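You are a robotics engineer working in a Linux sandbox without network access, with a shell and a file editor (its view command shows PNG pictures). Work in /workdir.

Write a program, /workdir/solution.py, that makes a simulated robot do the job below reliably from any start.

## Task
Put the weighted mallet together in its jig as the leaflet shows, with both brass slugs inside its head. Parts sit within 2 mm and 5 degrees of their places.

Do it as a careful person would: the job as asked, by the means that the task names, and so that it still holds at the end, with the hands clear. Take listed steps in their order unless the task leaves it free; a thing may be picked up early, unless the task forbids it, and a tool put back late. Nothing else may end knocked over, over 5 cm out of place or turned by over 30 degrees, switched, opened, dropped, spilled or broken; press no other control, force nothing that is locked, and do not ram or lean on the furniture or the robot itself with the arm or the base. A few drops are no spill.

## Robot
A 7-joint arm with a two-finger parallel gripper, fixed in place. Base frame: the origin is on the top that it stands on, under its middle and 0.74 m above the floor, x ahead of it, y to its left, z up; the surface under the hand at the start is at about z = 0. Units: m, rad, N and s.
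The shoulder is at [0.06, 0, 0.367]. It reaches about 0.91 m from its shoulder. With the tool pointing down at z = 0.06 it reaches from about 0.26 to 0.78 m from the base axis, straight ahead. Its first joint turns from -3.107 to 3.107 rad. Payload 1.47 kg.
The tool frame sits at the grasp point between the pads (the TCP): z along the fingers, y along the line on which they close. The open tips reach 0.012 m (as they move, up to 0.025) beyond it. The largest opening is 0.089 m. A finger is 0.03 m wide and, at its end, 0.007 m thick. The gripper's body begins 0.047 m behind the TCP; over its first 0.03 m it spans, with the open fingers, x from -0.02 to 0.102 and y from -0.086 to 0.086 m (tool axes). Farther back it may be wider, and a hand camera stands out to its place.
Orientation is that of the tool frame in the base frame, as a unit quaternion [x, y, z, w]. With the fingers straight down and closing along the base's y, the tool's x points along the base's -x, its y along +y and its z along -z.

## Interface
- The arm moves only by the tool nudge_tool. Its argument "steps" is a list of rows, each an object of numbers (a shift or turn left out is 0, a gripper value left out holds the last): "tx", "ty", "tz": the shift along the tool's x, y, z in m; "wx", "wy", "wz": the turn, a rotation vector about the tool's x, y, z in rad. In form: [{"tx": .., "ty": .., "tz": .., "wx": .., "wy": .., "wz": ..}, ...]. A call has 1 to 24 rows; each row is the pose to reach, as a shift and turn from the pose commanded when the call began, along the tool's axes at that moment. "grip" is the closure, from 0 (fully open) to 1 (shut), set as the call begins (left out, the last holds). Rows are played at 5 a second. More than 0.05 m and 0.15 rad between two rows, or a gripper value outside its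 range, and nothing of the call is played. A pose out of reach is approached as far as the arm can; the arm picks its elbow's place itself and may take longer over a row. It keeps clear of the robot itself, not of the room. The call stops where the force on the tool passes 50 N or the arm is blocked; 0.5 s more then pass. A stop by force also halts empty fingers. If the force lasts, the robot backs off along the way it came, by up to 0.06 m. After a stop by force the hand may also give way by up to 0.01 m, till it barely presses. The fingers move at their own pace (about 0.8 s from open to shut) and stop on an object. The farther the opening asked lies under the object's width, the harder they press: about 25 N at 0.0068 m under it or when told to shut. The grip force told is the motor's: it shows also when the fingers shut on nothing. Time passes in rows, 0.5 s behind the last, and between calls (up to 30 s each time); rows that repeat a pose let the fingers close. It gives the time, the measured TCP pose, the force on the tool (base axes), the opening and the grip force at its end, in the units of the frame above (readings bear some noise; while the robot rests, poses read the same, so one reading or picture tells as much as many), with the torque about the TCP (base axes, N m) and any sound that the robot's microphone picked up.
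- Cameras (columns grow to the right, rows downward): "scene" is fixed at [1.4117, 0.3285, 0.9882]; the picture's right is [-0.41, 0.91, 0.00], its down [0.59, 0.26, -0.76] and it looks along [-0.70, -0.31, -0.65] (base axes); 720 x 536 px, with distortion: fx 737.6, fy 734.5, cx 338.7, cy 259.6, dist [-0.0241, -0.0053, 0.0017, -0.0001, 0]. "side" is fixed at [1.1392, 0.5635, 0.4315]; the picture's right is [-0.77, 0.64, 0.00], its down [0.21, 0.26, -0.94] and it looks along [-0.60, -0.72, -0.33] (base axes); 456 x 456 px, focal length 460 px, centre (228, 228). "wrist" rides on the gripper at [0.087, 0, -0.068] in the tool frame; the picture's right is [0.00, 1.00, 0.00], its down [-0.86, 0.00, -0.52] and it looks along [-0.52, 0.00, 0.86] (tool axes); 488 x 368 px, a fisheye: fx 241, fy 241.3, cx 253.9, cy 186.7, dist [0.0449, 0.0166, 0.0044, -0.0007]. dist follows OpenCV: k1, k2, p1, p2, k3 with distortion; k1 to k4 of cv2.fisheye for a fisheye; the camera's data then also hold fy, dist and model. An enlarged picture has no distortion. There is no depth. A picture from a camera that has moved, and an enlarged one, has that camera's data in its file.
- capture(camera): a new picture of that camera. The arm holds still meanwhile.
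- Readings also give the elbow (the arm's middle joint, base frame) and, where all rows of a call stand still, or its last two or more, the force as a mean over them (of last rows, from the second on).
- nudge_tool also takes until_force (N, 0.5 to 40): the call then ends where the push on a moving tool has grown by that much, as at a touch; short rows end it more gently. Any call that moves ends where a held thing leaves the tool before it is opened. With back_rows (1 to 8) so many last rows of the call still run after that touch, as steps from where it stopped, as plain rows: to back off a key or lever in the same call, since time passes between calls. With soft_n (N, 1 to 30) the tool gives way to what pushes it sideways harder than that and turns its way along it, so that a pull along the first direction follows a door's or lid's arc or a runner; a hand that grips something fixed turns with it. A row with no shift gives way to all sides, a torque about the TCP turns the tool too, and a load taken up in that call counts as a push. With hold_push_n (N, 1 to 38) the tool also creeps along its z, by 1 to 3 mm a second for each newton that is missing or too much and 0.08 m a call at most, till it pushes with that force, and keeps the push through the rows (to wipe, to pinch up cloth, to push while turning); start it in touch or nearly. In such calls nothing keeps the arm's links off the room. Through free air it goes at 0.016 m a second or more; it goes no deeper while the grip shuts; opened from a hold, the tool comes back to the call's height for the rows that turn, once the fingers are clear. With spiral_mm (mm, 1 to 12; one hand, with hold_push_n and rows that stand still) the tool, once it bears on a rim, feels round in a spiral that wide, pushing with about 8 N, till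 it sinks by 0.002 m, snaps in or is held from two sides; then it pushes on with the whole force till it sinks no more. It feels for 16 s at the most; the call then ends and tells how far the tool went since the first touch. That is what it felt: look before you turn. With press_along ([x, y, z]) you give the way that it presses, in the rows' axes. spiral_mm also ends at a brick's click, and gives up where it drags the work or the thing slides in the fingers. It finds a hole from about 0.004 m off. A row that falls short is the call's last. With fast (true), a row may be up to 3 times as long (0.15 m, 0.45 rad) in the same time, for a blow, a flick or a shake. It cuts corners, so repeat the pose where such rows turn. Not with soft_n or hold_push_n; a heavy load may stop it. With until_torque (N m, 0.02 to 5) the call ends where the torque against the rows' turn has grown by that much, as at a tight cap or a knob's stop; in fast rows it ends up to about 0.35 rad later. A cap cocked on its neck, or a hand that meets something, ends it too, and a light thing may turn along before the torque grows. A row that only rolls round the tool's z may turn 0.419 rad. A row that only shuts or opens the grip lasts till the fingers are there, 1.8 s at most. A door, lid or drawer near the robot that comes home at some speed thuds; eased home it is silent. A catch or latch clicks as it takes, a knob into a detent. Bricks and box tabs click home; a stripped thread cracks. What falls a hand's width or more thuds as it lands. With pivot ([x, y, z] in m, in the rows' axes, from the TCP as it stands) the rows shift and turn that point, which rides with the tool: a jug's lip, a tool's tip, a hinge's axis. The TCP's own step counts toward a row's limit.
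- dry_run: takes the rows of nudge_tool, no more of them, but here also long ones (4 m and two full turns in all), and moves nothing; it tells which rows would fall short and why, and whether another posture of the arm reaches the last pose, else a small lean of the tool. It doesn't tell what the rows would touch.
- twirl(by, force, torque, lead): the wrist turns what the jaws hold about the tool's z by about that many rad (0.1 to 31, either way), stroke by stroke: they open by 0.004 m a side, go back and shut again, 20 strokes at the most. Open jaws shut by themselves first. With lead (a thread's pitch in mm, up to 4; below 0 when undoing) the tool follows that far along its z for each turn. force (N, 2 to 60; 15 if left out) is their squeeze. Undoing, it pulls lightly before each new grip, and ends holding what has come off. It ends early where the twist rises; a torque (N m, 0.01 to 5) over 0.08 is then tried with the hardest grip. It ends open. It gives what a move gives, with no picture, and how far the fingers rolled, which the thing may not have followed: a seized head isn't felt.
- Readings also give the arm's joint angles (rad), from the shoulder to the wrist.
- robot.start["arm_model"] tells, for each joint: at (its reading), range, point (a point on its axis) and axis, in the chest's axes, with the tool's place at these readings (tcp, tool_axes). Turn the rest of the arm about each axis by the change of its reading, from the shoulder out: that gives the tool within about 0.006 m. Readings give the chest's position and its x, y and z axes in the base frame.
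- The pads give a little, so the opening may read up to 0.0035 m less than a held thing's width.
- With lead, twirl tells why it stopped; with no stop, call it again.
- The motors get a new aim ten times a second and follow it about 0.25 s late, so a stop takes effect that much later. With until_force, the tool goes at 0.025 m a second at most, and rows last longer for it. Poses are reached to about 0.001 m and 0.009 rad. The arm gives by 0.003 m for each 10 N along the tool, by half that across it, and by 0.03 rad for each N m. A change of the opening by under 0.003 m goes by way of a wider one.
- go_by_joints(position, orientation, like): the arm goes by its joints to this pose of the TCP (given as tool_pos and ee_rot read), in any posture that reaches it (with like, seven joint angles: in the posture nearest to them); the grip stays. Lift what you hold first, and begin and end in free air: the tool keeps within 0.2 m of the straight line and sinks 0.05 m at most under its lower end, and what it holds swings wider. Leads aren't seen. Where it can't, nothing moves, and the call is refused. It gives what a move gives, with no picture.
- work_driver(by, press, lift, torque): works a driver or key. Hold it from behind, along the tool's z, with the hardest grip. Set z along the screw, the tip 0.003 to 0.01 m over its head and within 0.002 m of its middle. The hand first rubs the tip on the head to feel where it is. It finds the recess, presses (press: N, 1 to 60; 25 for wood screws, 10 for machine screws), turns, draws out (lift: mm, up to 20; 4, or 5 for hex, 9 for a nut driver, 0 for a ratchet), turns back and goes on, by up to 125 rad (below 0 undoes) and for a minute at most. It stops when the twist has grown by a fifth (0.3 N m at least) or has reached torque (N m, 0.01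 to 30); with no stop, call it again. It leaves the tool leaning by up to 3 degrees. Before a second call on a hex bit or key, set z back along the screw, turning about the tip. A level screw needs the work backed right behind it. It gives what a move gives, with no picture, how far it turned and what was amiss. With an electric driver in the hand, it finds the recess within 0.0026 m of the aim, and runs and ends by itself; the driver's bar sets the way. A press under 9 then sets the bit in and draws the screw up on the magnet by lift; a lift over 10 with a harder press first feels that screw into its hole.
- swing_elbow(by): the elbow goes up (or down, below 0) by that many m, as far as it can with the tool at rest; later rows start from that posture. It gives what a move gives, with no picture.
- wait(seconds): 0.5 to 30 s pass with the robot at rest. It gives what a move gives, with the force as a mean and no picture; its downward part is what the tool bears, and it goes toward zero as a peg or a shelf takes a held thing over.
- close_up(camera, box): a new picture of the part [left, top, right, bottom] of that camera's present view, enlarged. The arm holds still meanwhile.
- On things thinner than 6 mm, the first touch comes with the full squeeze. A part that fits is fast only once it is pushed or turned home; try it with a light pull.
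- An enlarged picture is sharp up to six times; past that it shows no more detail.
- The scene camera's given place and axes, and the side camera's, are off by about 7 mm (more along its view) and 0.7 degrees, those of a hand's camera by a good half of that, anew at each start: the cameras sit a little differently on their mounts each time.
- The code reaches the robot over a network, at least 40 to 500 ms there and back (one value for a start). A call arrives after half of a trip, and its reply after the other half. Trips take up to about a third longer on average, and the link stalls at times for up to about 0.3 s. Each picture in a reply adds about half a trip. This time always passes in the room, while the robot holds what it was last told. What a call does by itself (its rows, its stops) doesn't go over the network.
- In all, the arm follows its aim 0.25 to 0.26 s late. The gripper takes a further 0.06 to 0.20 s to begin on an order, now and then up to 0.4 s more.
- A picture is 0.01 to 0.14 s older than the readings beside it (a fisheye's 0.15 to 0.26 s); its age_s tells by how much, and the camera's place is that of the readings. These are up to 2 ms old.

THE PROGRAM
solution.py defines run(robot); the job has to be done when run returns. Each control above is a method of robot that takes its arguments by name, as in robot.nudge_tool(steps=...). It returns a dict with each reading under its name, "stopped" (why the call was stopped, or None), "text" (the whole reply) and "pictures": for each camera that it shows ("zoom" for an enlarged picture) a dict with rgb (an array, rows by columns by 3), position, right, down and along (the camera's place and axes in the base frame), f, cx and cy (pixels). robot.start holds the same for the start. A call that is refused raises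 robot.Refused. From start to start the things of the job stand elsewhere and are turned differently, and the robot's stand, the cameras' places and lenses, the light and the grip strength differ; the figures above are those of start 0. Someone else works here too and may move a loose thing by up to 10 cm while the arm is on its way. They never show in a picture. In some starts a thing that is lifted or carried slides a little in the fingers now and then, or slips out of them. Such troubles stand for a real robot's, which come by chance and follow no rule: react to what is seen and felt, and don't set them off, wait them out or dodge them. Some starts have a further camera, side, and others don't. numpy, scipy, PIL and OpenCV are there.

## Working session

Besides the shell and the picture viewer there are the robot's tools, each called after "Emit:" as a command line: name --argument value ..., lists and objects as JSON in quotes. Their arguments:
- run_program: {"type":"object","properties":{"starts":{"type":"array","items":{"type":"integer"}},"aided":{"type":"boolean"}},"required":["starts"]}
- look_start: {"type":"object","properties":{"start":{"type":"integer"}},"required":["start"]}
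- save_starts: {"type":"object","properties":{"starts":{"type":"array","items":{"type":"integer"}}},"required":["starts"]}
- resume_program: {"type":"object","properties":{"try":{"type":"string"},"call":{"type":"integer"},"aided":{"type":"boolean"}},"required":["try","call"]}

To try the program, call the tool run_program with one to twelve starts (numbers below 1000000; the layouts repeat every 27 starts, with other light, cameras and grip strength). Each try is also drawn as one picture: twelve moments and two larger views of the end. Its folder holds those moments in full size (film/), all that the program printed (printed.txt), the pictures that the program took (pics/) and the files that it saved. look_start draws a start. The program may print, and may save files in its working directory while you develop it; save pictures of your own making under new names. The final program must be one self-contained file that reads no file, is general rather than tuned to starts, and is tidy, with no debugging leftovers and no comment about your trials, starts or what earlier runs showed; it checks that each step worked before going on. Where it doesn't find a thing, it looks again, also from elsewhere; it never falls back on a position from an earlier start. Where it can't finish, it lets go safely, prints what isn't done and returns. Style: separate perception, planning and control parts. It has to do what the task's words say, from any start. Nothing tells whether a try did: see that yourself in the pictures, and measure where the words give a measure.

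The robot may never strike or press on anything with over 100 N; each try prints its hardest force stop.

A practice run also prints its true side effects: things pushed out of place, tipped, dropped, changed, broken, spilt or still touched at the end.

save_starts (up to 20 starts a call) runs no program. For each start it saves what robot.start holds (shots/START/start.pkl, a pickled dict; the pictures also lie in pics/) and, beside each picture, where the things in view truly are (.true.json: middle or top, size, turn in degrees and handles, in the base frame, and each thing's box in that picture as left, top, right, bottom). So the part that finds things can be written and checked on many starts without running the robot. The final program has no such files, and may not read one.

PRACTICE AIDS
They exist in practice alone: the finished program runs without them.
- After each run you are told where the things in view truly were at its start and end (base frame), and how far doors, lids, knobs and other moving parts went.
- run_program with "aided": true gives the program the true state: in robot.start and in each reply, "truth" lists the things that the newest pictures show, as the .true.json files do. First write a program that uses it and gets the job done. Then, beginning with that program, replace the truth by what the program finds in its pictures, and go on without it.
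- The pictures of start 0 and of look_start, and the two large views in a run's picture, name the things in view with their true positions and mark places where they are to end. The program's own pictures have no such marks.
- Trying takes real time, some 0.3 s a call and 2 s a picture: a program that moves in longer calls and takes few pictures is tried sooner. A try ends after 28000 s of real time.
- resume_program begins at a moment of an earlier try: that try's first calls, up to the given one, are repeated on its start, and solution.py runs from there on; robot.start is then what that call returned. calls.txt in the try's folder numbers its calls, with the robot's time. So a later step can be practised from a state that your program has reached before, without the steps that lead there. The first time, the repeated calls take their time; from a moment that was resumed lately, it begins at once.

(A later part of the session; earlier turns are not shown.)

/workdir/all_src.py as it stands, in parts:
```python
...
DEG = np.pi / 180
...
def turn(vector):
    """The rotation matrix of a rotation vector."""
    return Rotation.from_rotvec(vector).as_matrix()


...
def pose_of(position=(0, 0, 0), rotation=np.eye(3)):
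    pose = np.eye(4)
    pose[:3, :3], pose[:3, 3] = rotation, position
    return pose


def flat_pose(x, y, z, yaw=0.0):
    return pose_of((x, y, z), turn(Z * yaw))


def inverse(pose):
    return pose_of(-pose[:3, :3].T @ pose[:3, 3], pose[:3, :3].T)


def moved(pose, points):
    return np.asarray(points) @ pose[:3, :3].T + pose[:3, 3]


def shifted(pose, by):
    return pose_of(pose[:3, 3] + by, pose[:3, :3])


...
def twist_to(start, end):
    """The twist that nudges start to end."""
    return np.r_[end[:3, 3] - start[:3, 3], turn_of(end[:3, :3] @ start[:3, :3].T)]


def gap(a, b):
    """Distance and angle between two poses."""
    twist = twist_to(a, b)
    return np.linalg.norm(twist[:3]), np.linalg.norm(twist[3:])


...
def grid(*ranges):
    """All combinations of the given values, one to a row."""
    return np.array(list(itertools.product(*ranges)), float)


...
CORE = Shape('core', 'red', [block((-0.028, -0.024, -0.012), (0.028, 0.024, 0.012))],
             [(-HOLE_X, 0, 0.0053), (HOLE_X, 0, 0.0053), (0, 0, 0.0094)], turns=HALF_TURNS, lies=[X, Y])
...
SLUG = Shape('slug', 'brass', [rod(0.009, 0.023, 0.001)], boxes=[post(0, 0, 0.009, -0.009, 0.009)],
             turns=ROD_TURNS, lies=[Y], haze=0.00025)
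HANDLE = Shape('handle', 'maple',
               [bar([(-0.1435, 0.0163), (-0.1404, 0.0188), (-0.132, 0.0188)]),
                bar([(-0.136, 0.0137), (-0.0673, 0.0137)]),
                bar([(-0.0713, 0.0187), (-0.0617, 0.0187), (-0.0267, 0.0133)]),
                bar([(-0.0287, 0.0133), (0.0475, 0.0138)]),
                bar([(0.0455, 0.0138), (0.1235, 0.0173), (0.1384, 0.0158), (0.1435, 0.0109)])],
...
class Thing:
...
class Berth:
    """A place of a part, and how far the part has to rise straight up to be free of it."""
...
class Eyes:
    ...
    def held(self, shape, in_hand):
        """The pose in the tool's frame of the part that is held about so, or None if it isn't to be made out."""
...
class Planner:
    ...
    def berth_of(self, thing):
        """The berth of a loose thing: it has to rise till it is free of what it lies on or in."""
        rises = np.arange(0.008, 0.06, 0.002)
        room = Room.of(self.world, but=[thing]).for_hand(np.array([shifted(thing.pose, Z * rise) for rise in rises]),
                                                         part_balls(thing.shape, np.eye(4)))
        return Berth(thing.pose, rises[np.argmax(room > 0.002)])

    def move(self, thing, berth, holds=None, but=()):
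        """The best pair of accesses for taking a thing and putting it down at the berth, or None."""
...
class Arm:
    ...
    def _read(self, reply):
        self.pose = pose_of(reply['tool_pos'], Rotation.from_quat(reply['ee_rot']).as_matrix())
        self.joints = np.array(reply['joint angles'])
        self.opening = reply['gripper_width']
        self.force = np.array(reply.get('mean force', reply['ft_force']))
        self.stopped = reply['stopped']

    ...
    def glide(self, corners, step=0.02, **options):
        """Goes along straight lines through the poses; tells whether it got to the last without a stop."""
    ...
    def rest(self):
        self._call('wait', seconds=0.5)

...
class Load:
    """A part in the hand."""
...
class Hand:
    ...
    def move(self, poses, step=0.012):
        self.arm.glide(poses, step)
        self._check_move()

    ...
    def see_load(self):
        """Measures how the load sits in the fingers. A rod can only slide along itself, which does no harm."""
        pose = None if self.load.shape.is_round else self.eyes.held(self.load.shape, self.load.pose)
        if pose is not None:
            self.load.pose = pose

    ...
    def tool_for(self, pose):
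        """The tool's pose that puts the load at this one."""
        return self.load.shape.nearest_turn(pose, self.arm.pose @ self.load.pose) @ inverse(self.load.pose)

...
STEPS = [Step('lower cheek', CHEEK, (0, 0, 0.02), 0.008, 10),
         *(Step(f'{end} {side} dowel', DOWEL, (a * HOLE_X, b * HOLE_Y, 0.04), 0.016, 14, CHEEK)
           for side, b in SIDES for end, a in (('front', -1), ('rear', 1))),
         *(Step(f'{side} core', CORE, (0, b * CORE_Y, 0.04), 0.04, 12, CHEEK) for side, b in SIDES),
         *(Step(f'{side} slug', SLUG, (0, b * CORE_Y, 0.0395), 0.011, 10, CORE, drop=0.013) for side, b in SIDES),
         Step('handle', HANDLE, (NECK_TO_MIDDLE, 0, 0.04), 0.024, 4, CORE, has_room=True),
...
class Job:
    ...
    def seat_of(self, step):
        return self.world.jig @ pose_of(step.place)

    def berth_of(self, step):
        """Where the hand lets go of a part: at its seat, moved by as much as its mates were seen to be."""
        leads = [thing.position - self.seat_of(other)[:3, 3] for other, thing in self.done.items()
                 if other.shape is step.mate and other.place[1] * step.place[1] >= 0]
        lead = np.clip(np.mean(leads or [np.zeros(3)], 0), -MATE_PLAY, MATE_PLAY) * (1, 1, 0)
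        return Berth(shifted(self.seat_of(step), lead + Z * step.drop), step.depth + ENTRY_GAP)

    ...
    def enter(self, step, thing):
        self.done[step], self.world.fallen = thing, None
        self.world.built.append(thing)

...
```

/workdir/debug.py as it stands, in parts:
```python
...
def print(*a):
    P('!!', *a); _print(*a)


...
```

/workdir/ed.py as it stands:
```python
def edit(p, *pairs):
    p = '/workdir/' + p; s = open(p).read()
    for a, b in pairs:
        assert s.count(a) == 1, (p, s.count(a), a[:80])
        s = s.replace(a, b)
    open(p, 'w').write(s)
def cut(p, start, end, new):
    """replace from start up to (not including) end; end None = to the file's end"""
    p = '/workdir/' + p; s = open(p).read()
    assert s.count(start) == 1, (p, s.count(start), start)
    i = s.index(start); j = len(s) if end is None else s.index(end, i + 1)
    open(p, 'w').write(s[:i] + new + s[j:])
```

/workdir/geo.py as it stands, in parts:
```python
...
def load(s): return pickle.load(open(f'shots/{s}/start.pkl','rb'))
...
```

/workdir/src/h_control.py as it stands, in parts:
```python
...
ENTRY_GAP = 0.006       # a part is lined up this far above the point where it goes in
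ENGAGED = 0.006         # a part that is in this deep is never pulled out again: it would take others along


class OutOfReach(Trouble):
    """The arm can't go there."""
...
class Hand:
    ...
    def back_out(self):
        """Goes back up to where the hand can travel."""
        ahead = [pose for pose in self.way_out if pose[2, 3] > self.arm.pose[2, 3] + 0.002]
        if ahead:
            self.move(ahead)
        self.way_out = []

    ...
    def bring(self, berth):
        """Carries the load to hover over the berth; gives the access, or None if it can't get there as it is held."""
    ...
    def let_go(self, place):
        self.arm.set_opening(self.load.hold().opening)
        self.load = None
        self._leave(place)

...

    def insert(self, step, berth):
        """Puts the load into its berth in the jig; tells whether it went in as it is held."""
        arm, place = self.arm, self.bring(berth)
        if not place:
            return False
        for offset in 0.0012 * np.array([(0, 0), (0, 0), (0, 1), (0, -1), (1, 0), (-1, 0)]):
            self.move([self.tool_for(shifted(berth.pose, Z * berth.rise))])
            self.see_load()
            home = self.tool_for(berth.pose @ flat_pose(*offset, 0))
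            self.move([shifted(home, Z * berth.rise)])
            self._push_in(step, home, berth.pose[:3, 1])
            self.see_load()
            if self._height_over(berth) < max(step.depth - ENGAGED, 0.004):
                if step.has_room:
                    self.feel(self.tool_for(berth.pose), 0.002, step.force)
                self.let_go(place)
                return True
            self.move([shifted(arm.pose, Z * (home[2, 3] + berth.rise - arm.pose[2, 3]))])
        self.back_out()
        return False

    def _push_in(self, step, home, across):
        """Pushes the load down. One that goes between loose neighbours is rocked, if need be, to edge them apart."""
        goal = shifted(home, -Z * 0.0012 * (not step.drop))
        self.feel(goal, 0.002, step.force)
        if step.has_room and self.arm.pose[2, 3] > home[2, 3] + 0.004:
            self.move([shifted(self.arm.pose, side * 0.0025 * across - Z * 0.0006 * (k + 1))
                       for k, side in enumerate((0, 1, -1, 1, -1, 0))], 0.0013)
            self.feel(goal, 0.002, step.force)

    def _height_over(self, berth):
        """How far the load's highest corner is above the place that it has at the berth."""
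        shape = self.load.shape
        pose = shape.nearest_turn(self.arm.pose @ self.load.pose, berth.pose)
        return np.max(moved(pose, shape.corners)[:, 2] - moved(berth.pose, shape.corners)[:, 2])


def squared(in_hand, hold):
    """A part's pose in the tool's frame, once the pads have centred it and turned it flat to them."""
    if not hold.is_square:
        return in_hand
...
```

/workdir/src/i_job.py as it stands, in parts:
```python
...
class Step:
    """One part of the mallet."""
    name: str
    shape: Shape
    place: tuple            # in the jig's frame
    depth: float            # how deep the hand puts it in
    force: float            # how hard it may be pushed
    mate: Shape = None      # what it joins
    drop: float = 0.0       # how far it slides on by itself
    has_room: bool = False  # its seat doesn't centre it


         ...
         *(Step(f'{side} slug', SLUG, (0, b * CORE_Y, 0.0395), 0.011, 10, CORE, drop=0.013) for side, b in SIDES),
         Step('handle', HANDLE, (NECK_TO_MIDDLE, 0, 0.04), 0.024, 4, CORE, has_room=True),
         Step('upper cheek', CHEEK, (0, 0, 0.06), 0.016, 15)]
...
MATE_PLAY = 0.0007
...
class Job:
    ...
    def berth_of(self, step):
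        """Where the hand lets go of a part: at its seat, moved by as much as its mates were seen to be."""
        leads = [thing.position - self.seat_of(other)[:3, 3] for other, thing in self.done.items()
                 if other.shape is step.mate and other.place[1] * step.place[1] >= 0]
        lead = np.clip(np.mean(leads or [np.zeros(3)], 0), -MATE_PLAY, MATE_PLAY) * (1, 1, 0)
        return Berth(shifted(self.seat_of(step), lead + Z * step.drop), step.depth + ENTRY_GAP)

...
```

View /workdir/v/tv.png

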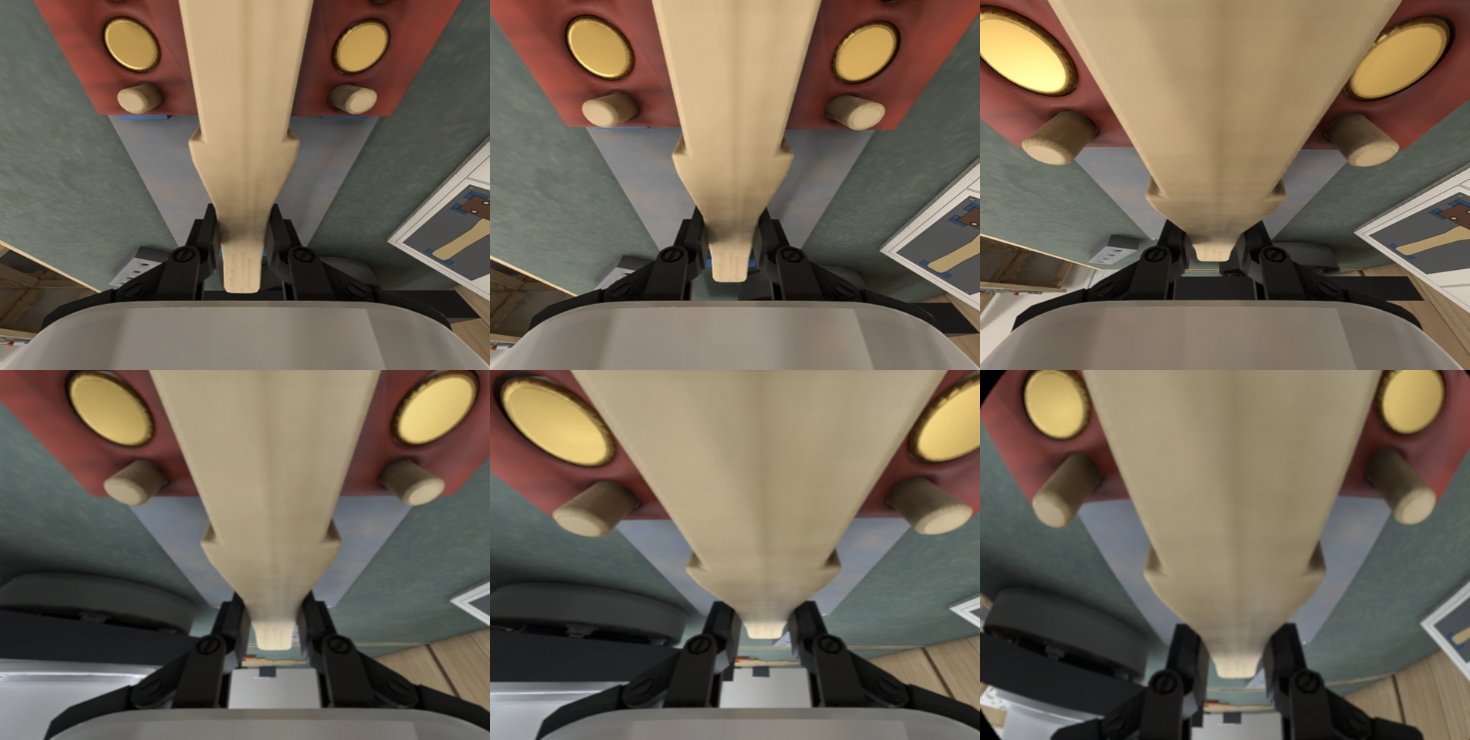

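```bash
cd /workdir && sed -n 300,306p runs/019_start36/calls.txt | cut -c1-120; cat > solution.py <<'P'
import numpy as np
from scipy.spatial.transform import Rotation as R
def run(robot):
    r = robot.start; p0 = np.array(r['tool_pos']); R0 = R.from_quat(r['ee_rot'])
    print('start', p0, [(t['name'], t['centre']) for t in r.get('truth', []) if 'core' in t['name'] or 'handle' in t['name']])
    def go(r, target, step, **kw):
        p = np.array(r['tool_pos']); Rn = R.from_quat(r['ee_rot']); d = Rn.inv().apply(target - p); w = (Rn.inv() * R0).as_rotvec()
        n = int(np.linalg.norm(d) / step) + 1
        rows = [dict(zip(('tx', 'ty', 'tz', 'wx', 'wy', 'wz'), map(float, np.r_[d, w] * min((k + 1) / n, 1)))) for k in range(n + 1)]
        return robot.nudge_tool(steps=rows, **kw)
    for dy in (0, -1, 1):
        out = []
        for dx in (-3, -2, -1, 0, 1, 2, 3):
            top = p0 + np.array([dx, dy, 0]) * 1e-3
            r = go(r, top, 0.005)
            r = go(r, top - [0, 0, 0.014], 0.001, until_force=1.2)
            out.append('%5.1f%s' % ((p0[2] - r['tool_pos'][2]) * 1e3, '*' if r['stopped'] else ' '))
            r = go(r, top, 0.005)
        print('dy', dy, *out)
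P
```

```text
300 485.9 s nudge_tool
301 486.1 s close_up
302 486.5 s capture
303 488.0 s nudge_tool
304 490.1 s nudge_tool
305 494.6 s nudge_tool
306 496.4 s nudge_tool
```

Emit:
resume_program --try "019_start36" --call 303 --aided true

```text
start 36: the program ran to its end; ended at 598 s after 63 calls; force stops 0; side effects: ml handle is still touched; picture: runs/020_start36/film.png
truly, at the start (base frame, m): mallet cheek middle [0.321, 0.306, 0.008], turned -117.0 degrees; mallet cheek middle [0.564, 0.294, 0.008], turned -170.0 degrees; mallet core middle [0.653, 0.132, 0.012], turned -178.0 degrees; brass slug middle [0.213, -0.001, 0.012], turned -75.0 degrees; mallet core middle [0.872, 0.105, 0.012], turned 65.0 degrees; brass slug middle [-0.101, 0.224, 0.012], turned -109.0 degrees; maple dowel middle [0.121, 0.266, 0.033], turned 146.0 degrees; maple dowel middle [0.086, 0.289, 0.033], turned 146.0 degrees; maple dowel middle [0.052, 0.313, 0.033], turned 146.0 degrees; maple dowel middle [0.017, 0.336, 0.033], turned 146.0 degrees; mallet handle middle [0.655, 0.025, 0.012], turned 177.0 degrees; dowel rack middle [0.069, 0.301, 0.011], turned 146.0 degrees
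truly, at the end (base frame, m): mallet cheek middle [0.42, 0.125, 0.02], turned 180.0 degrees; mallet cheek middle [0.564, 0.294, 0.008], turned -170.0 degrees; mallet core middle [0.421, 0.164, 0.04], turned 180.0 degrees; brass slug middle [0.421, 0.164, 0.04], turned -82.0 degrees; mallet core middle [0.421, 0.086, 0.04], turned 0.0 degrees; brass slug middle [-0.056, 0.174, 0.012], turned -108.0 degrees; maple dowel middle [0.44, 0.164, 0.04], turned 146.0 degrees; maple dowel middle [0.403, 0.164, 0.04], turned 123.0 degrees; maple dowel middle [0.439, 0.086, 0.04], turned 124.0 degrees; maple dowel middle [0.402, 0.086, 0.04], turned 57.0 degrees; mallet handle middle [0.321, 0.125, 0.072], turned -180.0 degrees; mallet leaflet middle [0.392, -0.146, 0.133], turned -176.0 degrees; dowel rack middle [0.071, 0.3, 0.011], turned 145.0 degrees
start [0.3216 0.1252 0.0887] [('mallet core', [0.421, 0.164, 0.04]), ('mallet core', [0.421, 0.087, 0.04]), ('mallet handle', [0.319, 0.125, 0.071])]
dy 0   7.4*   7.1*   8.1*   7.5*   8.4*   8.1*   7.9*
dy -1   8.9*   9.1*   9.7*   9.0*  13.5*   8.4*   9.1*
dy 1  11.5*  11.6*  14.2    9.8*  10.7*  10.0*  10.4*
```

```bash
cd /workdir && cat > solution.py <<'P'
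import numpy as np
from scipy.spatial.transform import Rotation as R
def run(robot):
    r = robot.start; p0 = np.array(r['tool_pos']); R0 = R.from_quat(r['ee_rot'])
    show = lambda r: print([(t['name'][7:], t['centre'], t.get('turn', t.get('yaw'))) for t in r.get('truth', []) if 'core' in t['name'] or 'handle' in t['name']])
    print([t for t in r['truth'] if 'handle' in t['name'] or 'core' in t['name']][-2:])
    def go(r, target, step, **kw):
        p = np.array(r['tool_pos']); Rn = R.from_quat(r['ee_rot']); d = Rn.inv().apply(target - p); w = (Rn.inv() * R0).as_rotvec()
        n = int(np.linalg.norm(d) / step) + 1
        rows = [dict(zip(('tx', 'ty', 'tz', 'wx', 'wy', 'wz'), map(float, np.r_[d, w] * min((k + 1) / n, 1)))) for k in range(n + 1)]
        return robot.nudge_tool(steps=rows, **kw)
    for dy in (0, 0.4, -0.4, 0.8, -0.8, 1.2, -1.2, 1.6, -1.6, 2.4, -2.4):
        top = p0 + np.array([0, dy, 0]) * 1e-3
        r = go(r, top - [0, 0, 0.004], 0.005)
        r0 = robot.wait(seconds=1)
        r = go(r0, top - [0, 0, 0.009], 0.0005)
        r = robot.wait(seconds=1)
        print('dy %4.1f' % dy, ((np.array(r['tool_pos']) - p0) * 1e3).round(1), (np.array(r['mean force']) - r0['mean force']).round(1), (np.array(r['torque']) - r0['torque']).round(2), (R.from_quat(r['ee_rot']) * R0.inv()).as_rotvec().round(4) * 1e3)
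        if dy == 0:
            robot.capture(camera='wrist')
        r = go(r, top - [0, 0, 0.004], 0.005)
    show(robot.capture(camera='wrist'))
P
```

```text
(no output)
```

Emit:
resume_program --try "019_start36" --call 303 --aided true

```text
start 36: the program ran to its end; ended at 578 s after 57 calls; force stops 0; side effects: ml handle is still touched; picture: runs/021_start36/film.png
truly, at the start (base frame, m): mallet cheek middle [0.321, 0.306, 0.008], turned -117.0 degrees; mallet cheek middle [0.564, 0.294, 0.008], turned -170.0 degrees; mallet core middle [0.653, 0.132, 0.012], turned -178.0 degrees; brass slug middle [0.213, -0.001, 0.012], turned -75.0 degrees; mallet core middle [0.872, 0.105, 0.012], turned 65.0 degrees; brass slug middle [-0.101, 0.224, 0.012], turned -109.0 degrees; maple dowel middle [0.121, 0.266, 0.033], turned 146.0 degrees; maple dowel middle [0.086, 0.289, 0.033], turned 146.0 degrees; maple dowel middle [0.052, 0.313, 0.033], turned 146.0 degrees; maple dowel middle [0.017, 0.336, 0.033], turned 146.0 degrees; mallet handle middle [0.655, 0.025, 0.012], turned 177.0 degrees; dowel rack middle [0.069, 0.301, 0.011], turned 146.0 degrees
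truly, at the end (base frame, m): mallet cheek middle [0.42, 0.125, 0.02], turned -180.0 degrees; mallet cheek middle [0.564, 0.294, 0.008], turned -170.0 degrees; mallet core middle [0.421, 0.164, 0.04], turned 180.0 degrees; brass slug middle [0.422, 0.164, 0.04], turned -82.0 degrees; mallet core middle [0.421, 0.086, 0.04], turned -1.0 degrees; brass slug middle [-0.056, 0.174, 0.012], turned -108.0 degrees; maple dowel middle [0.439, 0.164, 0.04], turned 146.0 degrees; maple dowel middle [0.402, 0.164, 0.04], turned 125.0 degrees; maple dowel middle [0.439, 0.086, 0.04], turned 122.0 degrees; maple dowel middle [0.402, 0.087, 0.04], turned 56.0 degrees; mallet handle middle [0.318, 0.122, 0.067], turned -180.0 degrees; mallet leaflet middle [0.392, -0.146, 0.133], turned -176.0 degrees; dowel rack middle [0.071, 0.3, 0.011], turned 145.0 degrees
[{'name': 'mallet core', 'centre': [0.421, 0.087, 0.04], 'size': [0.056, 0.048, 0.024], 'yaw': -2.0, 'tilt': 0, 'foot_top_z': [0.028, 0.052]}, {'name': 'mallet handle', 'centre': [0.319, 0.125, 0.071], 'size': [0.287, 0.038, 0.024], 'yaw': -180.0, 'tilt': 0, 'foot_top_z': [0.058, 0.084]}]
dy  0.0 [ 0.3 -0.1 -9.8] [ 0.1 -0.1  0.2] [0.01 0.03 0.  ] [0.2 0.  2. ]
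dy  0.4 [-0.9 -0.4 -8. ] [-0.2 -0.   0.2] [-0.02 -0.07 -0.02] [ 0.2 -2.2  2. ]
dy -0.4 [ 1.3  0.9 -9.3] [-0.3  0.2  1.8] [ 0.07 -0.2   0.03] [ 0.2 -4.2  2. ]
dy  0.8 [-0.3  0.8 -7.9] [ 0.5 -0.1 -0. ] [ 0.07  0.   -0.02] [ 4.   2.  -0.3]
dy -0.8 [ 1.5 -0.2 -8.6] [ 0.1 -0.  -0.3] [-0.01  0.   -0.01] [ 4.   0.  -0.3]
dy  1.2 [ 0.9  1.8 -8.1] [0.  0.1 0.1] [-0.03 -0.05  0.  ] [ 3.8  0.  -2.3]
dy -1.2 [-0.5 -1.  -9.9] [ 0.  -0.2  0.1] [-0.01 -0.01 -0.04] [-1.5 -0.   6.1]
dy  1.6 [ 0.   2.1 -8.3] [ 0.1 -0.3  0. ] [-0.04  0.02  0.06] [6.3 2.  3.5]
dy -1.6 [ -1.2  -0.3 -10.3] [0.1 0.1 0.2] [-0.04 -0.02 -0.02] [-2.3 -2.2 -3.8]
dy  2.4 [ 0.3  1.9 -9.4] [-0.1  0.1 -0.1] [ 0.01 -0.02 -0.01] [-3.8  4.   2.3]
dy -2.4 [ 1.5 -2.7 -9.3] [-0.1  0.4  0.4] [-0.01 -0.07  0.  ] [ 5.6 -2.2 -4.5]
[('core', [0.421, 0.164, 0.04], 180.0), ('core', [0.421, 0.086, 0.04], -1.0), ('handle', [0.318, 0.122, 0.067], -180.0)]
```

```bash
cd /workdir && ls shots | head -3 && cat > mkresume.py <<'P'
"""mkresume.py run n body.py: solution.py = library + state of that run at logged call n + body"""
import sys, glob, pickle, base64, numpy as np
run, n, body = sys.argv[1], int(sys.argv[2]), sys.argv[3]
log = pickle.load(open(f'runs/{run}/log.pkl', 'rb'))
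e = max((e for e in log if e['n'] <= n), key=lambda e: e['n'])
seated = [x for x in log if x['tag'] == 'seated' and x['n'] <= n]
st = pickle.load(open(sorted(glob.glob('shots/*/start.pkl'))[0], 'rb'))
L = lambda a: np.asarray(a).tolist()
data = dict(model=st['arm_model'], tint=L(e['tint']), given=L(e['views'][0][0]), taken=L(e['views'][0][1]), tool=L(e['tool']), pose=L(e['pose']), shape=e['shape'],
            seat=L(seated[0]['guess']), seated=[(x['shape'], L(x['guess']), L(x['pose'])) for x in seated])
lib = '\n\n\n'.join(open(f).read().strip('\n') for f in sorted(glob.glob('src/*.py'))) + '\n'
open('solution.py', 'w').write(lib + f'\nD = {data!r}\n' + '''
np.set_printoptions(precision=1, suppress=True, linewidth=200)
def resumed(robot):
    robot.start['arm_model'] = D['model']
    job = Job(robot); w, eyes = job.world, job.eyes; A = np.array
    eyes.mount, eyes.mount_doubt = inverse(A(D['given'])) @ A(D['taken']), 0.001
    eyes.tints['wrist'] = [A(D['tint'])] * 5
    w.jig, w.cruise_level = shifted(A(D['seat']), -Z * 0.02), 0.072
    for step in STEPS:
        seen = [A(p) for s, g, p in D['seated'] if s == step.shape.name and gap(A(g), job.seat_of(step))[0] < 0.002]
        if seen or step.shape is SLUG: job.enter(step, Thing(step.shape, seen[-1] if seen else job.seat_of(step)))
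    shape = next(s.shape for s in STEPS if s.shape.name == D['shape'])
    job.hand.load = Load(shape, inverse(A(D['tool'])) @ A(D['pose']), job.hand.arm.opening)
    return job
''' + open(body).read())
P
cat > body.py <<'P'
def run(robot):
    job = resumed(robot); hand = job.hand; arm = hand.arm; step = STEPS[-2]; berth = job.berth_of(step)
    ways = dict(roll=((-1.5, 30, 12), (-1.5, 22.5, 12), (3.2, 22.5, 12), (0, 16, 0), (0, 10, 0)),
                sweep=((-2.5, 30, 0), (-2.5, 23.5, 0), (2.5, 18.5, 0), (0, 16, 0), (0, 10, 0)))
    for name, side in (('roll', 1), ('roll', -1), ('sweep', 1)):
        for e in (0, 1.2, -1.2, 2.2, -2.2):
            hand.move([hand.tool_for(shifted(berth.pose, Z * berth.rise))]); hand.see_load(); before = hand.load.pose
            path = [hand.tool_for(berth.pose @ pose_of((0, (side * y + e) * 1e-3, z * 1e-3), turn(-X * side * r * DEG))) for y, z, r in ways[name]]
            hand.move(path[:1]); ok = arm.glide(path[1:], 0.0015, until_force=7); f = arm.force
            hand.see_load()
            neck = moved(inverse(berth.pose) @ arm.pose @ hand.load.pose, (-0.1016, 0, 0)) * 1e3
            print(name, side, 'e', e, ok, 'neck', neck[1:], 'slip', twist_to(before, hand.load.pose)[[0, 2, 4]] * 1e3, 'F', f)
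            hand.move([shifted(arm.pose, Z * 0.021)])
P
python3 mkresume.py 019_start36 302 body.py
```

```text
0
1
10
```

Emit:
resume_program --try "019_start36" --call 302 --aided true

```text
start 36: the program ran to its end; ended at 647 s after 120 calls; force stops 0; side effects: ml handle is still touched; picture: runs/022_start36/film.png
truly, at the start (base frame, m): mallet cheek middle [0.321, 0.306, 0.008], turned -117.0 degrees; mallet cheek middle [0.564, 0.294, 0.008], turned -170.0 degrees; mallet core middle [0.653, 0.132, 0.012], turned -178.0 degrees; brass slug middle [0.213, -0.001, 0.012], turned -75.0 degrees; mallet core middle [0.872, 0.105, 0.012], turned 65.0 degrees; brass slug middle [-0.101, 0.224, 0.012], turned -109.0 degrees; maple dowel middle [0.121, 0.266, 0.033], turned 146.0 degrees; maple dowel middle [0.086, 0.289, 0.033], turned 146.0 degrees; maple dowel middle [0.052, 0.313, 0.033], turned 146.0 degrees; maple dowel middle [0.017, 0.336, 0.033], turned 146.0 degrees; mallet handle middle [0.655, 0.025, 0.012], turned 177.0 degrees; dowel rack middle [0.069, 0.301, 0.011], turned 146.0 degrees
truly, at the end (base frame, m): mallet cheek middle [0.42, 0.125, 0.02], turned 180.0 degrees; mallet cheek middle [0.564, 0.294, 0.008], turned -170.0 degrees; mallet core middle [0.421, 0.163, 0.04], turned -178.0 degrees; brass slug middle [0.421, 0.162, 0.04], turned -78.0 degrees; mallet core middle [0.421, 0.086, 0.04], turned -1.0 degrees; brass slug middle [-0.056, 0.174, 0.012], turned -108.0 degrees; maple dowel middle [0.439, 0.163, 0.04], turned 148.0 degrees; maple dowel middle [0.402, 0.162, 0.04], turned 124.0 degrees; maple dowel middle [0.439, 0.085, 0.04], turned 123.0 degrees; maple dowel middle [0.402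, 0.086, 0.04], turned 56.0 degrees; mallet handle middle [0.317, 0.131, 0.084], turned 180.0 degrees; mallet leaflet middle [0.392, -0.146, 0.133], turned -176.0 degrees; dowel rack middle [0.071, 0.3, 0.011], turned 145.0 degrees
roll 1 e 0 True neck [0.5 9.4] slip [ 0.3 -0.2  0.8] F [ 0.7 -0.7 -2.2]
roll 1 e 1.2 False neck [ 0.1 21.5] slip [-1.2 -1.4 81.4] F [-0.5 -0.1  0.9]
roll 1 e -1.2 True neck [-0.1 10.2] slip [-0.1 -0.2  0.7] F [-0.6 -0.8 -1.6]
roll 1 e 2.2 True neck [ 2.1 10.3] slip [-0.4 -0.1  0.8] F [-0.3  0.6 -2.1]
roll 1 e -2.2 False neck [-1.7 27. ] slip [ -0.9  -1.1 113.2] F [-0.4  0.   0.5]
roll -1 e 0 True neck [ 1.  10.3] slip [ 0.2 -0.3  0.4] F [-0.4  0.1 -1.5]
roll -1 e 1.2 True neck [1.4 9.2] slip [ 0.3  0.1 -1. ] F [-0.7 -0.4 -0.9]
roll -1 e -1.2 True neck [-1.3 10.4] slip [ 0.6 -0.8 -0.4] F [ 0.4  0.6 -1.5]
roll -1 e 2.2 True neck [1.  8.9] slip [ 0.4 -0.5 -0.1] F [-0.3 -0.7 -2.3]
roll -1 e -2.2 False neck [-2.6 14.6] slip [0. 0. 0.] F [ 0.2 -1.4  3.7]
sweep 1 e 0 False neck [ 0.2 13.4] slip [0. 0. 0.] F [-0.2 -0.2 -0.7]
sweep 1 e 1.2 True neck [ 2. 11.] slip [ 0.2 -0.6 -3.5] F [ 0.7 -0.3 -0.9]
sweep 1 e -1.2 False neck [-0.6 27.5] slip [ -0.2  -1.1 116.9] F [-1.1 -0.9  1. ]
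sweep 1 e 2.2 False neck [ 2.2 23.9] slip [ 0.1 -0.2  0.1] F [ 0.2 -1.1 -0.2]
sweep 1 e -2.2 False neck [-3.9 24. ] slip [0.1 0.1 0.4] F [-1.7 -1.   1.9]
```

```bash
cd /workdir && cat > body.py <<'P'
def run(robot):
    job = resumed(robot); hand = job.hand; arm = hand.arm; step = STEPS[-2]; berth = job.berth_of(step)
    across = berth.pose[:3, 1]
    for ex, e in ((0, 0), (0, 0), (0, 1.2), (0, -1.2), (0, 2.2), (0, -2.2), (1.2, 1.2), (-1.2, -1.2), (0, 3), (0, -3)):
        hand.move([hand.tool_for(shifted(berth.pose, Z * berth.rise))]); hand.see_load(); before = hand.load.pose
        home = hand.tool_for(berth.pose @ flat_pose(ex * 1e-3, e * 1e-3, 0, 0))
        hand.move([shifted(home, Z * berth.rise)])
        goal = shifted(home, -Z * 0.0012)
        arm.glide([goal], 0.002, until_force=14); out = [(arm.pose[2, 3] - home[2, 3]) * 1e3, arm.force[2]]
        if arm.pose[2, 3] > home[2, 3] + 0.004:
            hand.move([shifted(arm.pose, side * 0.0025 * across - Z * 0.003) for side in (0, 1, -1, 0)], 0.001); out += [(arm.pose[2, 3] - home[2, 3]) * 1e3, arm.force[2]]
            arm.glide([goal], 0.002, until_force=14); out += [(arm.pose[2, 3] - home[2, 3]) * 1e3, arm.force[2]]
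        hand.see_load()
        neck = moved(inverse(berth.pose) @ arm.pose @ hand.load.pose, (-0.1016, 0, 0)) * 1e3
        print('e', ex, e, np.array(out), 'neck', neck, 'slip', twist_to(before, hand.load.pose)[[0, 2, 4]] * 1e3, 'w %.1f' % (arm.opening * 1e3))
        hand.move([shifted(arm.pose, Z * (home[2, 3] + berth.rise - arm.pose[2, 3]))])
P
python3 mkresume.py 019_start36 302 body.py
```

```text
(no output)
```

Emit:
resume_program --try "019_start36" --call 302

```text
start 36: the program ran to its end; ended at 638 s after 96 calls; force stops 0; side effects: ml handle is still touched; picture: runs/023_start36/film.png
truly, at the start (base frame, m): mallet cheek middle [0.321, 0.306, 0.008], turned -117.0 degrees; mallet cheek middle [0.564, 0.294, 0.008], turned -170.0 degrees; mallet core middle [0.653, 0.132, 0.012], turned -178.0 degrees; brass slug middle [0.213, -0.001, 0.012], turned -75.0 degrees; mallet core middle [0.872, 0.105, 0.012], turned 65.0 degrees; brass slug middle [-0.101, 0.224, 0.012], turned -109.0 degrees; maple dowel middle [0.121, 0.266, 0.033], turned 146.0 degrees; maple dowel middle [0.086, 0.289, 0.033], turned 146.0 degrees; maple dowel middle [0.052, 0.313, 0.033], turned 146.0 degrees; maple dowel middle [0.017, 0.336, 0.033], turned 146.0 degrees; mallet handle middle [0.655, 0.025, 0.012], turned 177.0 degrees; dowel rack middle [0.069, 0.301, 0.011], turned 146.0 degrees
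truly, at the end (base frame, m): mallet cheek middle [0.42, 0.125, 0.02], turned 180.0 degrees; mallet cheek middle [0.564, 0.294, 0.008], turned -170.0 degrees; mallet core middle [0.42, 0.164, 0.04], turned 180.0 degrees; brass slug middle [0.42, 0.164, 0.04], turned -80.0 degrees; mallet core middle [0.42, 0.085, 0.04], turned 0.0 degrees; brass slug middle [-0.056, 0.174, 0.012], turned -108.0 degrees; maple dowel middle [0.438, 0.163, 0.04], turned 146.0 degrees; maple dowel middle [0.401, 0.163, 0.04], turned 124.0 degrees; maple dowel middle [0.438, 0.085, 0.04], turned 123.0 degrees; maple dowel middle [0.401, 0.085, 0.04], turned 56.0 degrees; mallet handle middle [0.319, 0.128, 0.071], turned 180.0 degrees; mallet leaflet middle [0.392, -0.146, 0.133], turned -176.0 degrees; dowel rack middle [0.071, 0.3, 0.011], turned 145.0 degrees
e 0 0 [10.1 -1.   7.6 -1.  -0.2  1.4] neck [-101.2    1.1    0.1] slip [-1.3  0.2 11.1] w 27.6
e 0 0 [14.3  1.7 14.2  8.6 14.3  0.2] neck [-102.3   -1.3   27. ] slip [ -0.9  -1.2 112. ] w 27.6
e 0 1.2 [14.4  1.1 14.4 12.   8.5 -2. ] neck [-103.3    1.2    8.3] slip [0. 0. 0.] w 27.6
e 0 -1.2 [ 7.4  0.6  4.1 -2.2 -0.4  0.3] neck [-101.6   -1.4   -0.4] slip [0. 0. 0.] w 27.6
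e 0 2.2 [ 4.5  1.2  1.2 -0.6  0.1  0.4] neck [-101.4    2.3    0.7] slip [0. 0. 0.] w 27.6
e 0 -2.2 [14.  -0.1 13.9  8.6 13.3  0.6] neck [-102.6   -3.3   13. ] slip [0. 0. 0.] w 27.6
e 1.2 1.2 [-1.3  2.9] neck [-100.4    0.3   -0.2] slip [-2.1 -0.4 -2. ] w 27.6
e -1.2 -1.2 [15.2  0.5 15.1  6.6 14.6 -1.5] neck [-103.1   -1.6   13.6] slip [0. 0. 0.] w 27.6
e 0 3 [0.2 3.1] neck [-100.1    2.4   -0.2] slip [-1.2  0.9  3.1] w 27.6
e 0 -3 [14.6  1.  14.3  5.5 14.3 -0.3] neck [-101.8   -4.1   14.3] slip [0. 0. 0.] w 27.6
```

```bash
cd /workdir && cat > body.py <<'P'
def run(robot):
    job = resumed(robot); hand = job.hand; arm = hand.arm
    top = shifted(arm.pose, Z * 0.04)
    def rep(tag, goal): print(tag, twist_to(goal, arm.pose) * 1e3)
    arm.glide([top]); rep('up', top)
    for k in range(3): arm.glide([top]); rep('again', top)
    for k in range(4):
        goal = shifted(arm.pose, -Z * 0.008); arm.glide([goal], 0.002); rep('down rel', goal)
    arm.glide([top]); rep('up', top)
    for k in range(4):
        goal = shifted(top, -Z * 0.008 * (k + 1)); arm.glide([goal], 0.002); rep('down abs', goal)
    arm.glide([top]); rep('up', top)
    for k in range(3):
        p = arm.pose; robot_reply = robot.nudge_tool(steps=[{'tz': 0.0}] * 2); arm._read(robot_reply); rep('zero', p)
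    for k in range(2):
        p = arm.pose; arm.rest(); rep('rest', p)
P
python3 mkresume.py 019_start36 302 body.py
```

```text
(no output)
```

Emit:
resume_program --try "019_start36" --call 302

```text
start 36: the program ran to its end; ended at 505 s after 19 calls; force stops 0; side effects: ml handle is still touched; picture: runs/024_start36/film.png
truly, at the start (base frame, m): mallet cheek middle [0.321, 0.306, 0.008], turned -117.0 degrees; mallet cheek middle [0.564, 0.294, 0.008], turned -170.0 degrees; mallet core middle [0.653, 0.132, 0.012], turned -178.0 degrees; brass slug middle [0.213, -0.001, 0.012], turned -75.0 degrees; mallet core middle [0.872, 0.105, 0.012], turned 65.0 degrees; brass slug middle [-0.101, 0.224, 0.012], turned -109.0 degrees; maple dowel middle [0.121, 0.266, 0.033], turned 146.0 degrees; maple dowel middle [0.086, 0.289, 0.033], turned 146.0 degrees; maple dowel middle [0.052, 0.313, 0.033], turned 146.0 degrees; maple dowel middle [0.017, 0.336, 0.033], turned 146.0 degrees; mallet handle middle [0.655, 0.025, 0.012], turned 177.0 degrees; dowel rack middle [0.069, 0.301, 0.011], turned 146.0 degrees
truly, at the end (base frame, m): mallet cheek middle [0.42, 0.125, 0.02], turned 180.0 degrees; mallet cheek middle [0.564, 0.294, 0.008], turned -170.0 degrees; mallet core middle [0.421, 0.164, 0.04], turned -180.0 degrees; brass slug middle [0.422, 0.164, 0.04], turned -82.0 degrees; mallet core middle [0.421, 0.087, 0.04], turned -2.0 degrees; brass slug middle [-0.056, 0.174, 0.012], turned -108.0 degrees; maple dowel middle [0.439, 0.164, 0.04], turned 146.0 degrees; maple dowel middle [0.402, 0.164, 0.04], turned 125.0 degrees; maple dowel middle [0.439, 0.086, 0.04], turned 122.0 degrees; maple dowel middle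 [0.402, 0.087, 0.04], turned 56.0 degrees; mallet handle middle [0.317, 0.126, 0.11], turned 180.0 degrees; mallet leaflet middle [0.392, -0.146, 0.133], turned -176.0 degrees; dowel rack middle [0.071, 0.3, 0.011], turned 145.0 degrees
up [ 1.  -0.7  0.2  0.   0.   0. ]
again [0.2 0.2 0.1 0.  0.  0. ]
again [0.2 0.2 0.3 0.  0.  0. ]
again [0.2 0.2 0.3 0.  0.  0. ]
down rel [-1.1  0.3 -0.6  0.   0.   0. ]
down rel [0.  0.  0.6 0.  0.  0. ]
down rel [ 0.4  0.2 -0.7  0.   0.   0. ]
down rel [0.1 0.8 1.3 0.  0.  0. ]
up [-0.7 -0.3 -0.5  0.   0.   0. ]
down abs [ 0.7 -0.7 -1.6  0.   0.   0. ]
down abs [0.3 0.6 0.4 0.  0.  0. ]
down abs [ 0.5 -0.4 -0.3  0.   0.   0. ]
down abs [-0.6  0.4  1.   0.   0.   0. ]
up [0.1 0.6 0.6 0.  0.  0. ]
zero [-0.1  0.  -0.1  0.   0.   0. ]
zero [0. 0. 0. 0. 0. 0.]
zero [0. 0. 0. 0. 0. 0.]
rest [0. 0. 0. 0. 0. 0.]
rest [0. 0. 0. 0. 0. 0.]
```

```bash
cd /workdir && python3 - <<'P'
from ed import edit, cut
cut('src/h_control.py', "    def insert(self, step, berth):", "    def _height_over(self, berth):", '''    def insert(self, step, berth):
        """Puts the load into its berth in the jig; tells whether it went in as it is held."""
        place = self.bring(berth)
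        if not place:
            return False
        push_in = self._lever_in if step.shape is HANDLE else self._push_in
        if push_in(step, berth):
            self.let_go(place)
            return True
        self.back_out()
        return False

    def _line_up(self, berth):
        self.move([self.tool_for(shifted(berth.pose, Z * berth.rise))])
        self.see_load()

    def _rise_to(self, level):
        self.move([shifted(self.arm.pose, Z * (level - self.arm.pose[2, 3]))])

    def _push_in(self, step, berth):
        """Lowers a part onto its dowels or into its hole; where it catches, it is tried again a little aside."""
        for offset in PUSH_OFFSETS:
            self._line_up(berth)
            home = self.tool_for(berth.pose @ flat_pose(*offset, 0))
            self.move([shifted(home, Z * berth.rise)])
            self.feel(shifted(home, -Z * OVERTRAVEL * (not step.drop)), 0.002, step.force)
            self.see_load()
            if self._height_over(berth) < max(step.depth - ENGAGED, 0.004):
                return True
            self._rise_to(home[2, 3] + berth.rise)
        return False

    def _lever_in(self, step, berth):
        """Lowers the handle's neck between the cores.

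        A neck that catches turns the handle in the fingers till its tail is on the jig's rest. From then
        on the push bears on the neck, and the hand's height tells how far in that is.
        """
        self._line_up(berth)
        for offset in NECK_OFFSETS:
            home = self.tool_for(berth.pose @ flat_pose(*offset, 0))
            self.move([shifted(home, Z * berth.rise)])
            for _ in range(3):
                self.feel(shifted(home, -Z * OVERTRAVEL), 0.002, step.force)
                height = self.arm.pose[2, 3] - home[2, 3]
                if height < 0.0025:
                    self._centre(berth)
                    return True
                if height > step.depth / 2:
                    break
            self._rise_to(home[2, 3] + berth.rise)
        self.see_load()
        return False

    def _centre(self, berth):
        """Slides the load to the middle of a seat that leaves it room."""
        self.see_load()
        for _ in range(5):
            if np.hypot(*twist_to(self.arm.pose, self.tool_for(berth.pose))[:2]) > 0.0006:
                self.feel(self.tool_for(berth.pose), 0.002, 6)

''')
edit('src/h_control.py',
("""ENGAGED = 0.006  """, """OVERTRAVEL = 0.0012     # a push aims this far beyond a part's seat
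ENGAGED = 0.006  """),
("""it would take others along
""", """it would take others along
PUSH_OFFSETS = 0.0012 * np.array([(0, 0), (0, 0), (0, 1), (0, -1), (1, 0), (-1, 0)])
NECK_OFFSETS = 0.0009 * np.array([(0, 0), (1, 2), (1, -2), (1, 0), (2, 1), (2, -1), (-1, 1), (-1, -1), (1, 3), (1, -3)])
"""))
edit('src/i_job.py',
("""    has_room: bool = False  # its seat doesn't centre it
""", ""),
("0.024, 4, CORE, has_room=True)", "0.024, 14)"),
("""moved by as much as its mates were seen to be.""", """moved by as much as its mate was seen to be."""),
("np.clip(np.mean(leads or [np.zeros(3)], 0), -MATE_PLAY, MATE_PLAY)", "np.clip(sum(leads, np.zeros(3)), -MATE_PLAY, MATE_PLAY)"))
P
cat > body.py <<'P'
def run(robot):
    job = resumed(robot); hand = job.hand; arm = hand.arm; step = STEPS[-2]; berth = job.berth_of(step)
    old = hand.feel; log = []
    def feel(pose, *a):
        r = old(pose, *a); log.append((arm.pose[2, 3] - pose[2, 3]) * 1e3); return r
    hand.feel = feel
    for ex, e in ((0, 0), (0, -1.2), (0, -2.2), (-1.5, 0), (1.5, 0), (-1.5, -1.5), (0, 2.2), (0, 0)):
        log.clear(); before = hand.load.pose
        b = Berth(berth.pose @ flat_pose(ex * 1e-3, e * 1e-3, 0), berth.rise)
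        ok = hand._lever_in(step, b)
        print('e', ex, e, ok, np.array(log), 'at', (inverse(b.pose) @ arm.pose @ hand.load.pose)[:3, 3] * 1e3, 'slip', twist_to(before, hand.load.pose)[[0, 2, 4]] * 1e3, 'F', arm.force)
        hand.move([shifted(arm.pose, Z * 0.03)])
P
python3 mkresume.py 019_start36 302 body.py
```

```text
(no output)
```

Emit:
resume_program --try "019_start36" --call 302

```text
start 36: the program ran to its end; ended at 696 s after 145 calls; force stops 0; side effects: ml handle is still touched; picture: runs/025_start36/film.png
truly, at the start (base frame, m): mallet cheek middle [0.321, 0.306, 0.008], turned -117.0 degrees; mallet cheek middle [0.564, 0.294, 0.008], turned -170.0 degrees; mallet core middle [0.653, 0.132, 0.012], turned -178.0 degrees; brass slug middle [0.213, -0.001, 0.012], turned -75.0 degrees; mallet core middle [0.872, 0.105, 0.012], turned 65.0 degrees; brass slug middle [-0.101, 0.224, 0.012], turned -109.0 degrees; maple dowel middle [0.121, 0.266, 0.033], turned 146.0 degrees; maple dowel middle [0.086, 0.289, 0.033], turned 146.0 degrees; maple dowel middle [0.052, 0.313, 0.033], turned 146.0 degrees; maple dowel middle [0.017, 0.336, 0.033], turned 146.0 degrees; mallet handle middle [0.655, 0.025, 0.012], turned 177.0 degrees; dowel rack middle [0.069, 0.301, 0.011], turned 146.0 degrees
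truly, at the end (base frame, m): mallet cheek middle [0.42, 0.125, 0.02], turned 180.0 degrees; mallet cheek middle [0.564, 0.294, 0.008], turned -170.0 degrees; mallet core middle [0.42, 0.164, 0.04], turned -180.0 degrees; brass slug middle [0.42, 0.164, 0.04], turned -78.0 degrees; mallet core middle [0.42, 0.085, 0.04], turned 0.0 degrees; brass slug middle [-0.056, 0.174, 0.012], turned -108.0 degrees; maple dowel middle [0.438, 0.163, 0.04], turned 146.0 degrees; maple dowel middle [0.401, 0.163, 0.04], turned 123.0 degrees; maple dowel middle [0.438, 0.085, 0.04], turned 123.0 degrees; maple dowel middle [0.401, 0.086, 0.04], turned 56.0 degrees; mallet handle middle [0.32, 0.124, 0.069], turned 180.0 degrees; mallet leaflet middle [0.392, -0.146, 0.133], turned -176.0 degrees; dowel rack middle [0.071, 0.3, 0.011], turned 145.0 degrees
e 0 0 True [12.6 12.7 12.8 15.4 15.3 12.5 12.6 12.6 15.3 12.4 12.4 12.4 12.4 12.4  1.  -0.4] at [-0.2  0.2 -0.4] slip [-1.5  0.6  4.8] F [-0.8 -0.8  1.4]
e 0 -1.2 True [12.3 11.5  0.9 -0.2 -0.3 -0.5] at [-0.6 -0.  -0.5] slip [-0.1 -0.3 -5.8] F [-1.2 -1.6  3.6]
e 0 -2.2 True [ 1.3 -0.2 -0.3] at [-0.3  0.1 -0.3] slip [ 0.3  0.  -2.8] F [-0.9 -2.7  0.4]
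e -1.5 0 True [ 1.3 -0.3 -0.3 -0.4] at [ 0.5  0.4 -0.4] slip [-0.3 -0.1  1.2] F [-3.5  0.2  5.3]
e 1.5 0 False [12.2 12.2 12.2 15.1 14.8 12.1 12.  12.3 12.1 12.2 12.2 15.  12.2 12.2 12.2 12.3 12.3 12.2 12.1 12.2 12.2 14.9] at [ 2.7 -3.7 32.4] slip [  0.4  -2.  104.5] F [ 0.6 -0.1 -1.8]
e -1.5 -1.5 True [1.2] at [ 0.4 -0.3 -0.3] slip [-0.8  0.5  2. ] F [-0.6 -1.8 -0.9]
e 0 2.2 True [ 0.8 -0.4] at [ 0.1  0.4 -0.4] slip [-0.2 -0.   3.5] F [-1.2  1.   0.4]
e 0 0 True [1.2 0.1 0.1 0.1] at [-0.   0.2  0.1] slip [ 0.  -0.5  0.1] F [0.4 0.7 2.2]
```

```bash
cd /workdir && python3 - <<'P'
from ed import edit, cut
edit('src/h_control.py',
("NECK_OFFSETS = 0.0009 * np.array([(0, 0), (1, 2), (1, -2), (1, 0), (2, 1), (2, -1), (-1, 1), (-1, -1), (1, 3), (1, -3)])",
 "NECK_OFFSETS = 0.0018 * np.vstack([grid((0, -1, 1), (0, 1, -1)), [(-2, 0), (0, 1.7), (0, -1.7)]])"),
("if height > step.depth / 2:", "if height > step.depth / 3:"))
P
python3 mkresume.py 019_start14 340 body.py; sed -n 339,341p runs/019_start14/calls.txt
```

```text
339 548.8 s close_up
340 549.2 s capture
341 550.8 s nudge_tool
```

Emit:
resume_program --try "019_start14" --call 340

```text
start 14: the program crashed; ended at 536 s after 1 calls; force stops 0; side effects: none; picture: runs/026_start14/film.png
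truly, at the start (base frame, m): mallet cheek middle [0.341, 0.23, 0.008], turned -138.0 degrees; mallet cheek middle [0.442, 0.289, 0.008], turned -136.0 degrees; mallet core middle [0.523, 0.183, 0.012], turned -150.0 degrees; brass slug middle [0.25, -0.269, 0.012], turned -178.0 degrees; mallet core middle [0.598, 0.302, 0.012], turned 41.0 degrees; brass slug middle [-0.074, -0.204, 0.012], turned 124.0 degrees; maple dowel middle [0.138, -0.257, 0.033], turned -143.0 degrees; maple dowel middle [0.104, -0.282, 0.033], turned -143.0 degrees; maple dowel middle [0.071, -0.308, 0.033], turned -143.0 degrees; maple dowel middle [0.038, -0.333, 0.033], turned -143.0 degrees; mallet handle middle [0.578, 0.04, 0.012], turned -144.0 degrees; mallet leaflet middle [0.56, -0.236, 0.133], turned -136.0 degrees
truly, at the end (base frame, m): mallet cheek middle [0.35, 0.032, 0.02], turned -135.0 degrees; mallet cheek middle [0.442, 0.289, 0.008], turned -136.0 degrees; mallet core middle [0.322, 0.059, 0.04], turned -135.0 degrees; brass slug middle [0.322, 0.059, 0.04], turned -130.0 degrees; mallet core middle [0.549, 0.243, 0.012], turned 79.0 degrees; brass slug middle [0.378, 0.002, 0.04], turned -80.0 degrees; maple dowel middle [0.336, 0.073, 0.04], turned -58.0 degrees; maple dowel middle [0.309, 0.046, 0.04], turned -46.0 degrees; maple dowel middle [0.39, 0.018, 0.04], turned -87.0 degrees; maple dowel middle [0.364, -0.009, 0.04], turned -38.0 degrees; mallet handle middle [0.575, 0.043, 0.012], turned -151.0 degrees; dowel rack middle [0.087, -0.295, 0.011], turned -142.0 degrees; mallet leaflet middle [0.56, -0.236, 0.133], turned -136.0 degrees
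Traceback (most recent call last):
  File "solution.py", line 2443, in run
    ok = hand._lever_in(step, b)
  File "solution.py", line 2112, in _lever_in
    self._line_up(berth)
    ~~~~~~~~~~~~~^^^^^^^
  File "solution.py", line 2087, in _line_up
    self.move([self.tool_for(shifted(berth.pose, Z * berth.rise))])
    ~~~~~~~~~^^^^^^^^^^^^^^^^^^^^^^^^^^^^^^^^^^^^^^^^^^^^^^^^^^^^^^
  File "solution.py", line 1929, in move
    self._check_move()
    ~~~~~~~~~~~~~~~~^^
  File "solution.py", line 1945, in _check_move
    self.check_load()
    ~~~~~~~~~~~~~~~^^
  File "solution.py", line 1953, in check_load
    raise Trouble(f'the {shape.name} has left the fingers')
<run_path>.Trouble: the handle has left the fingers
```

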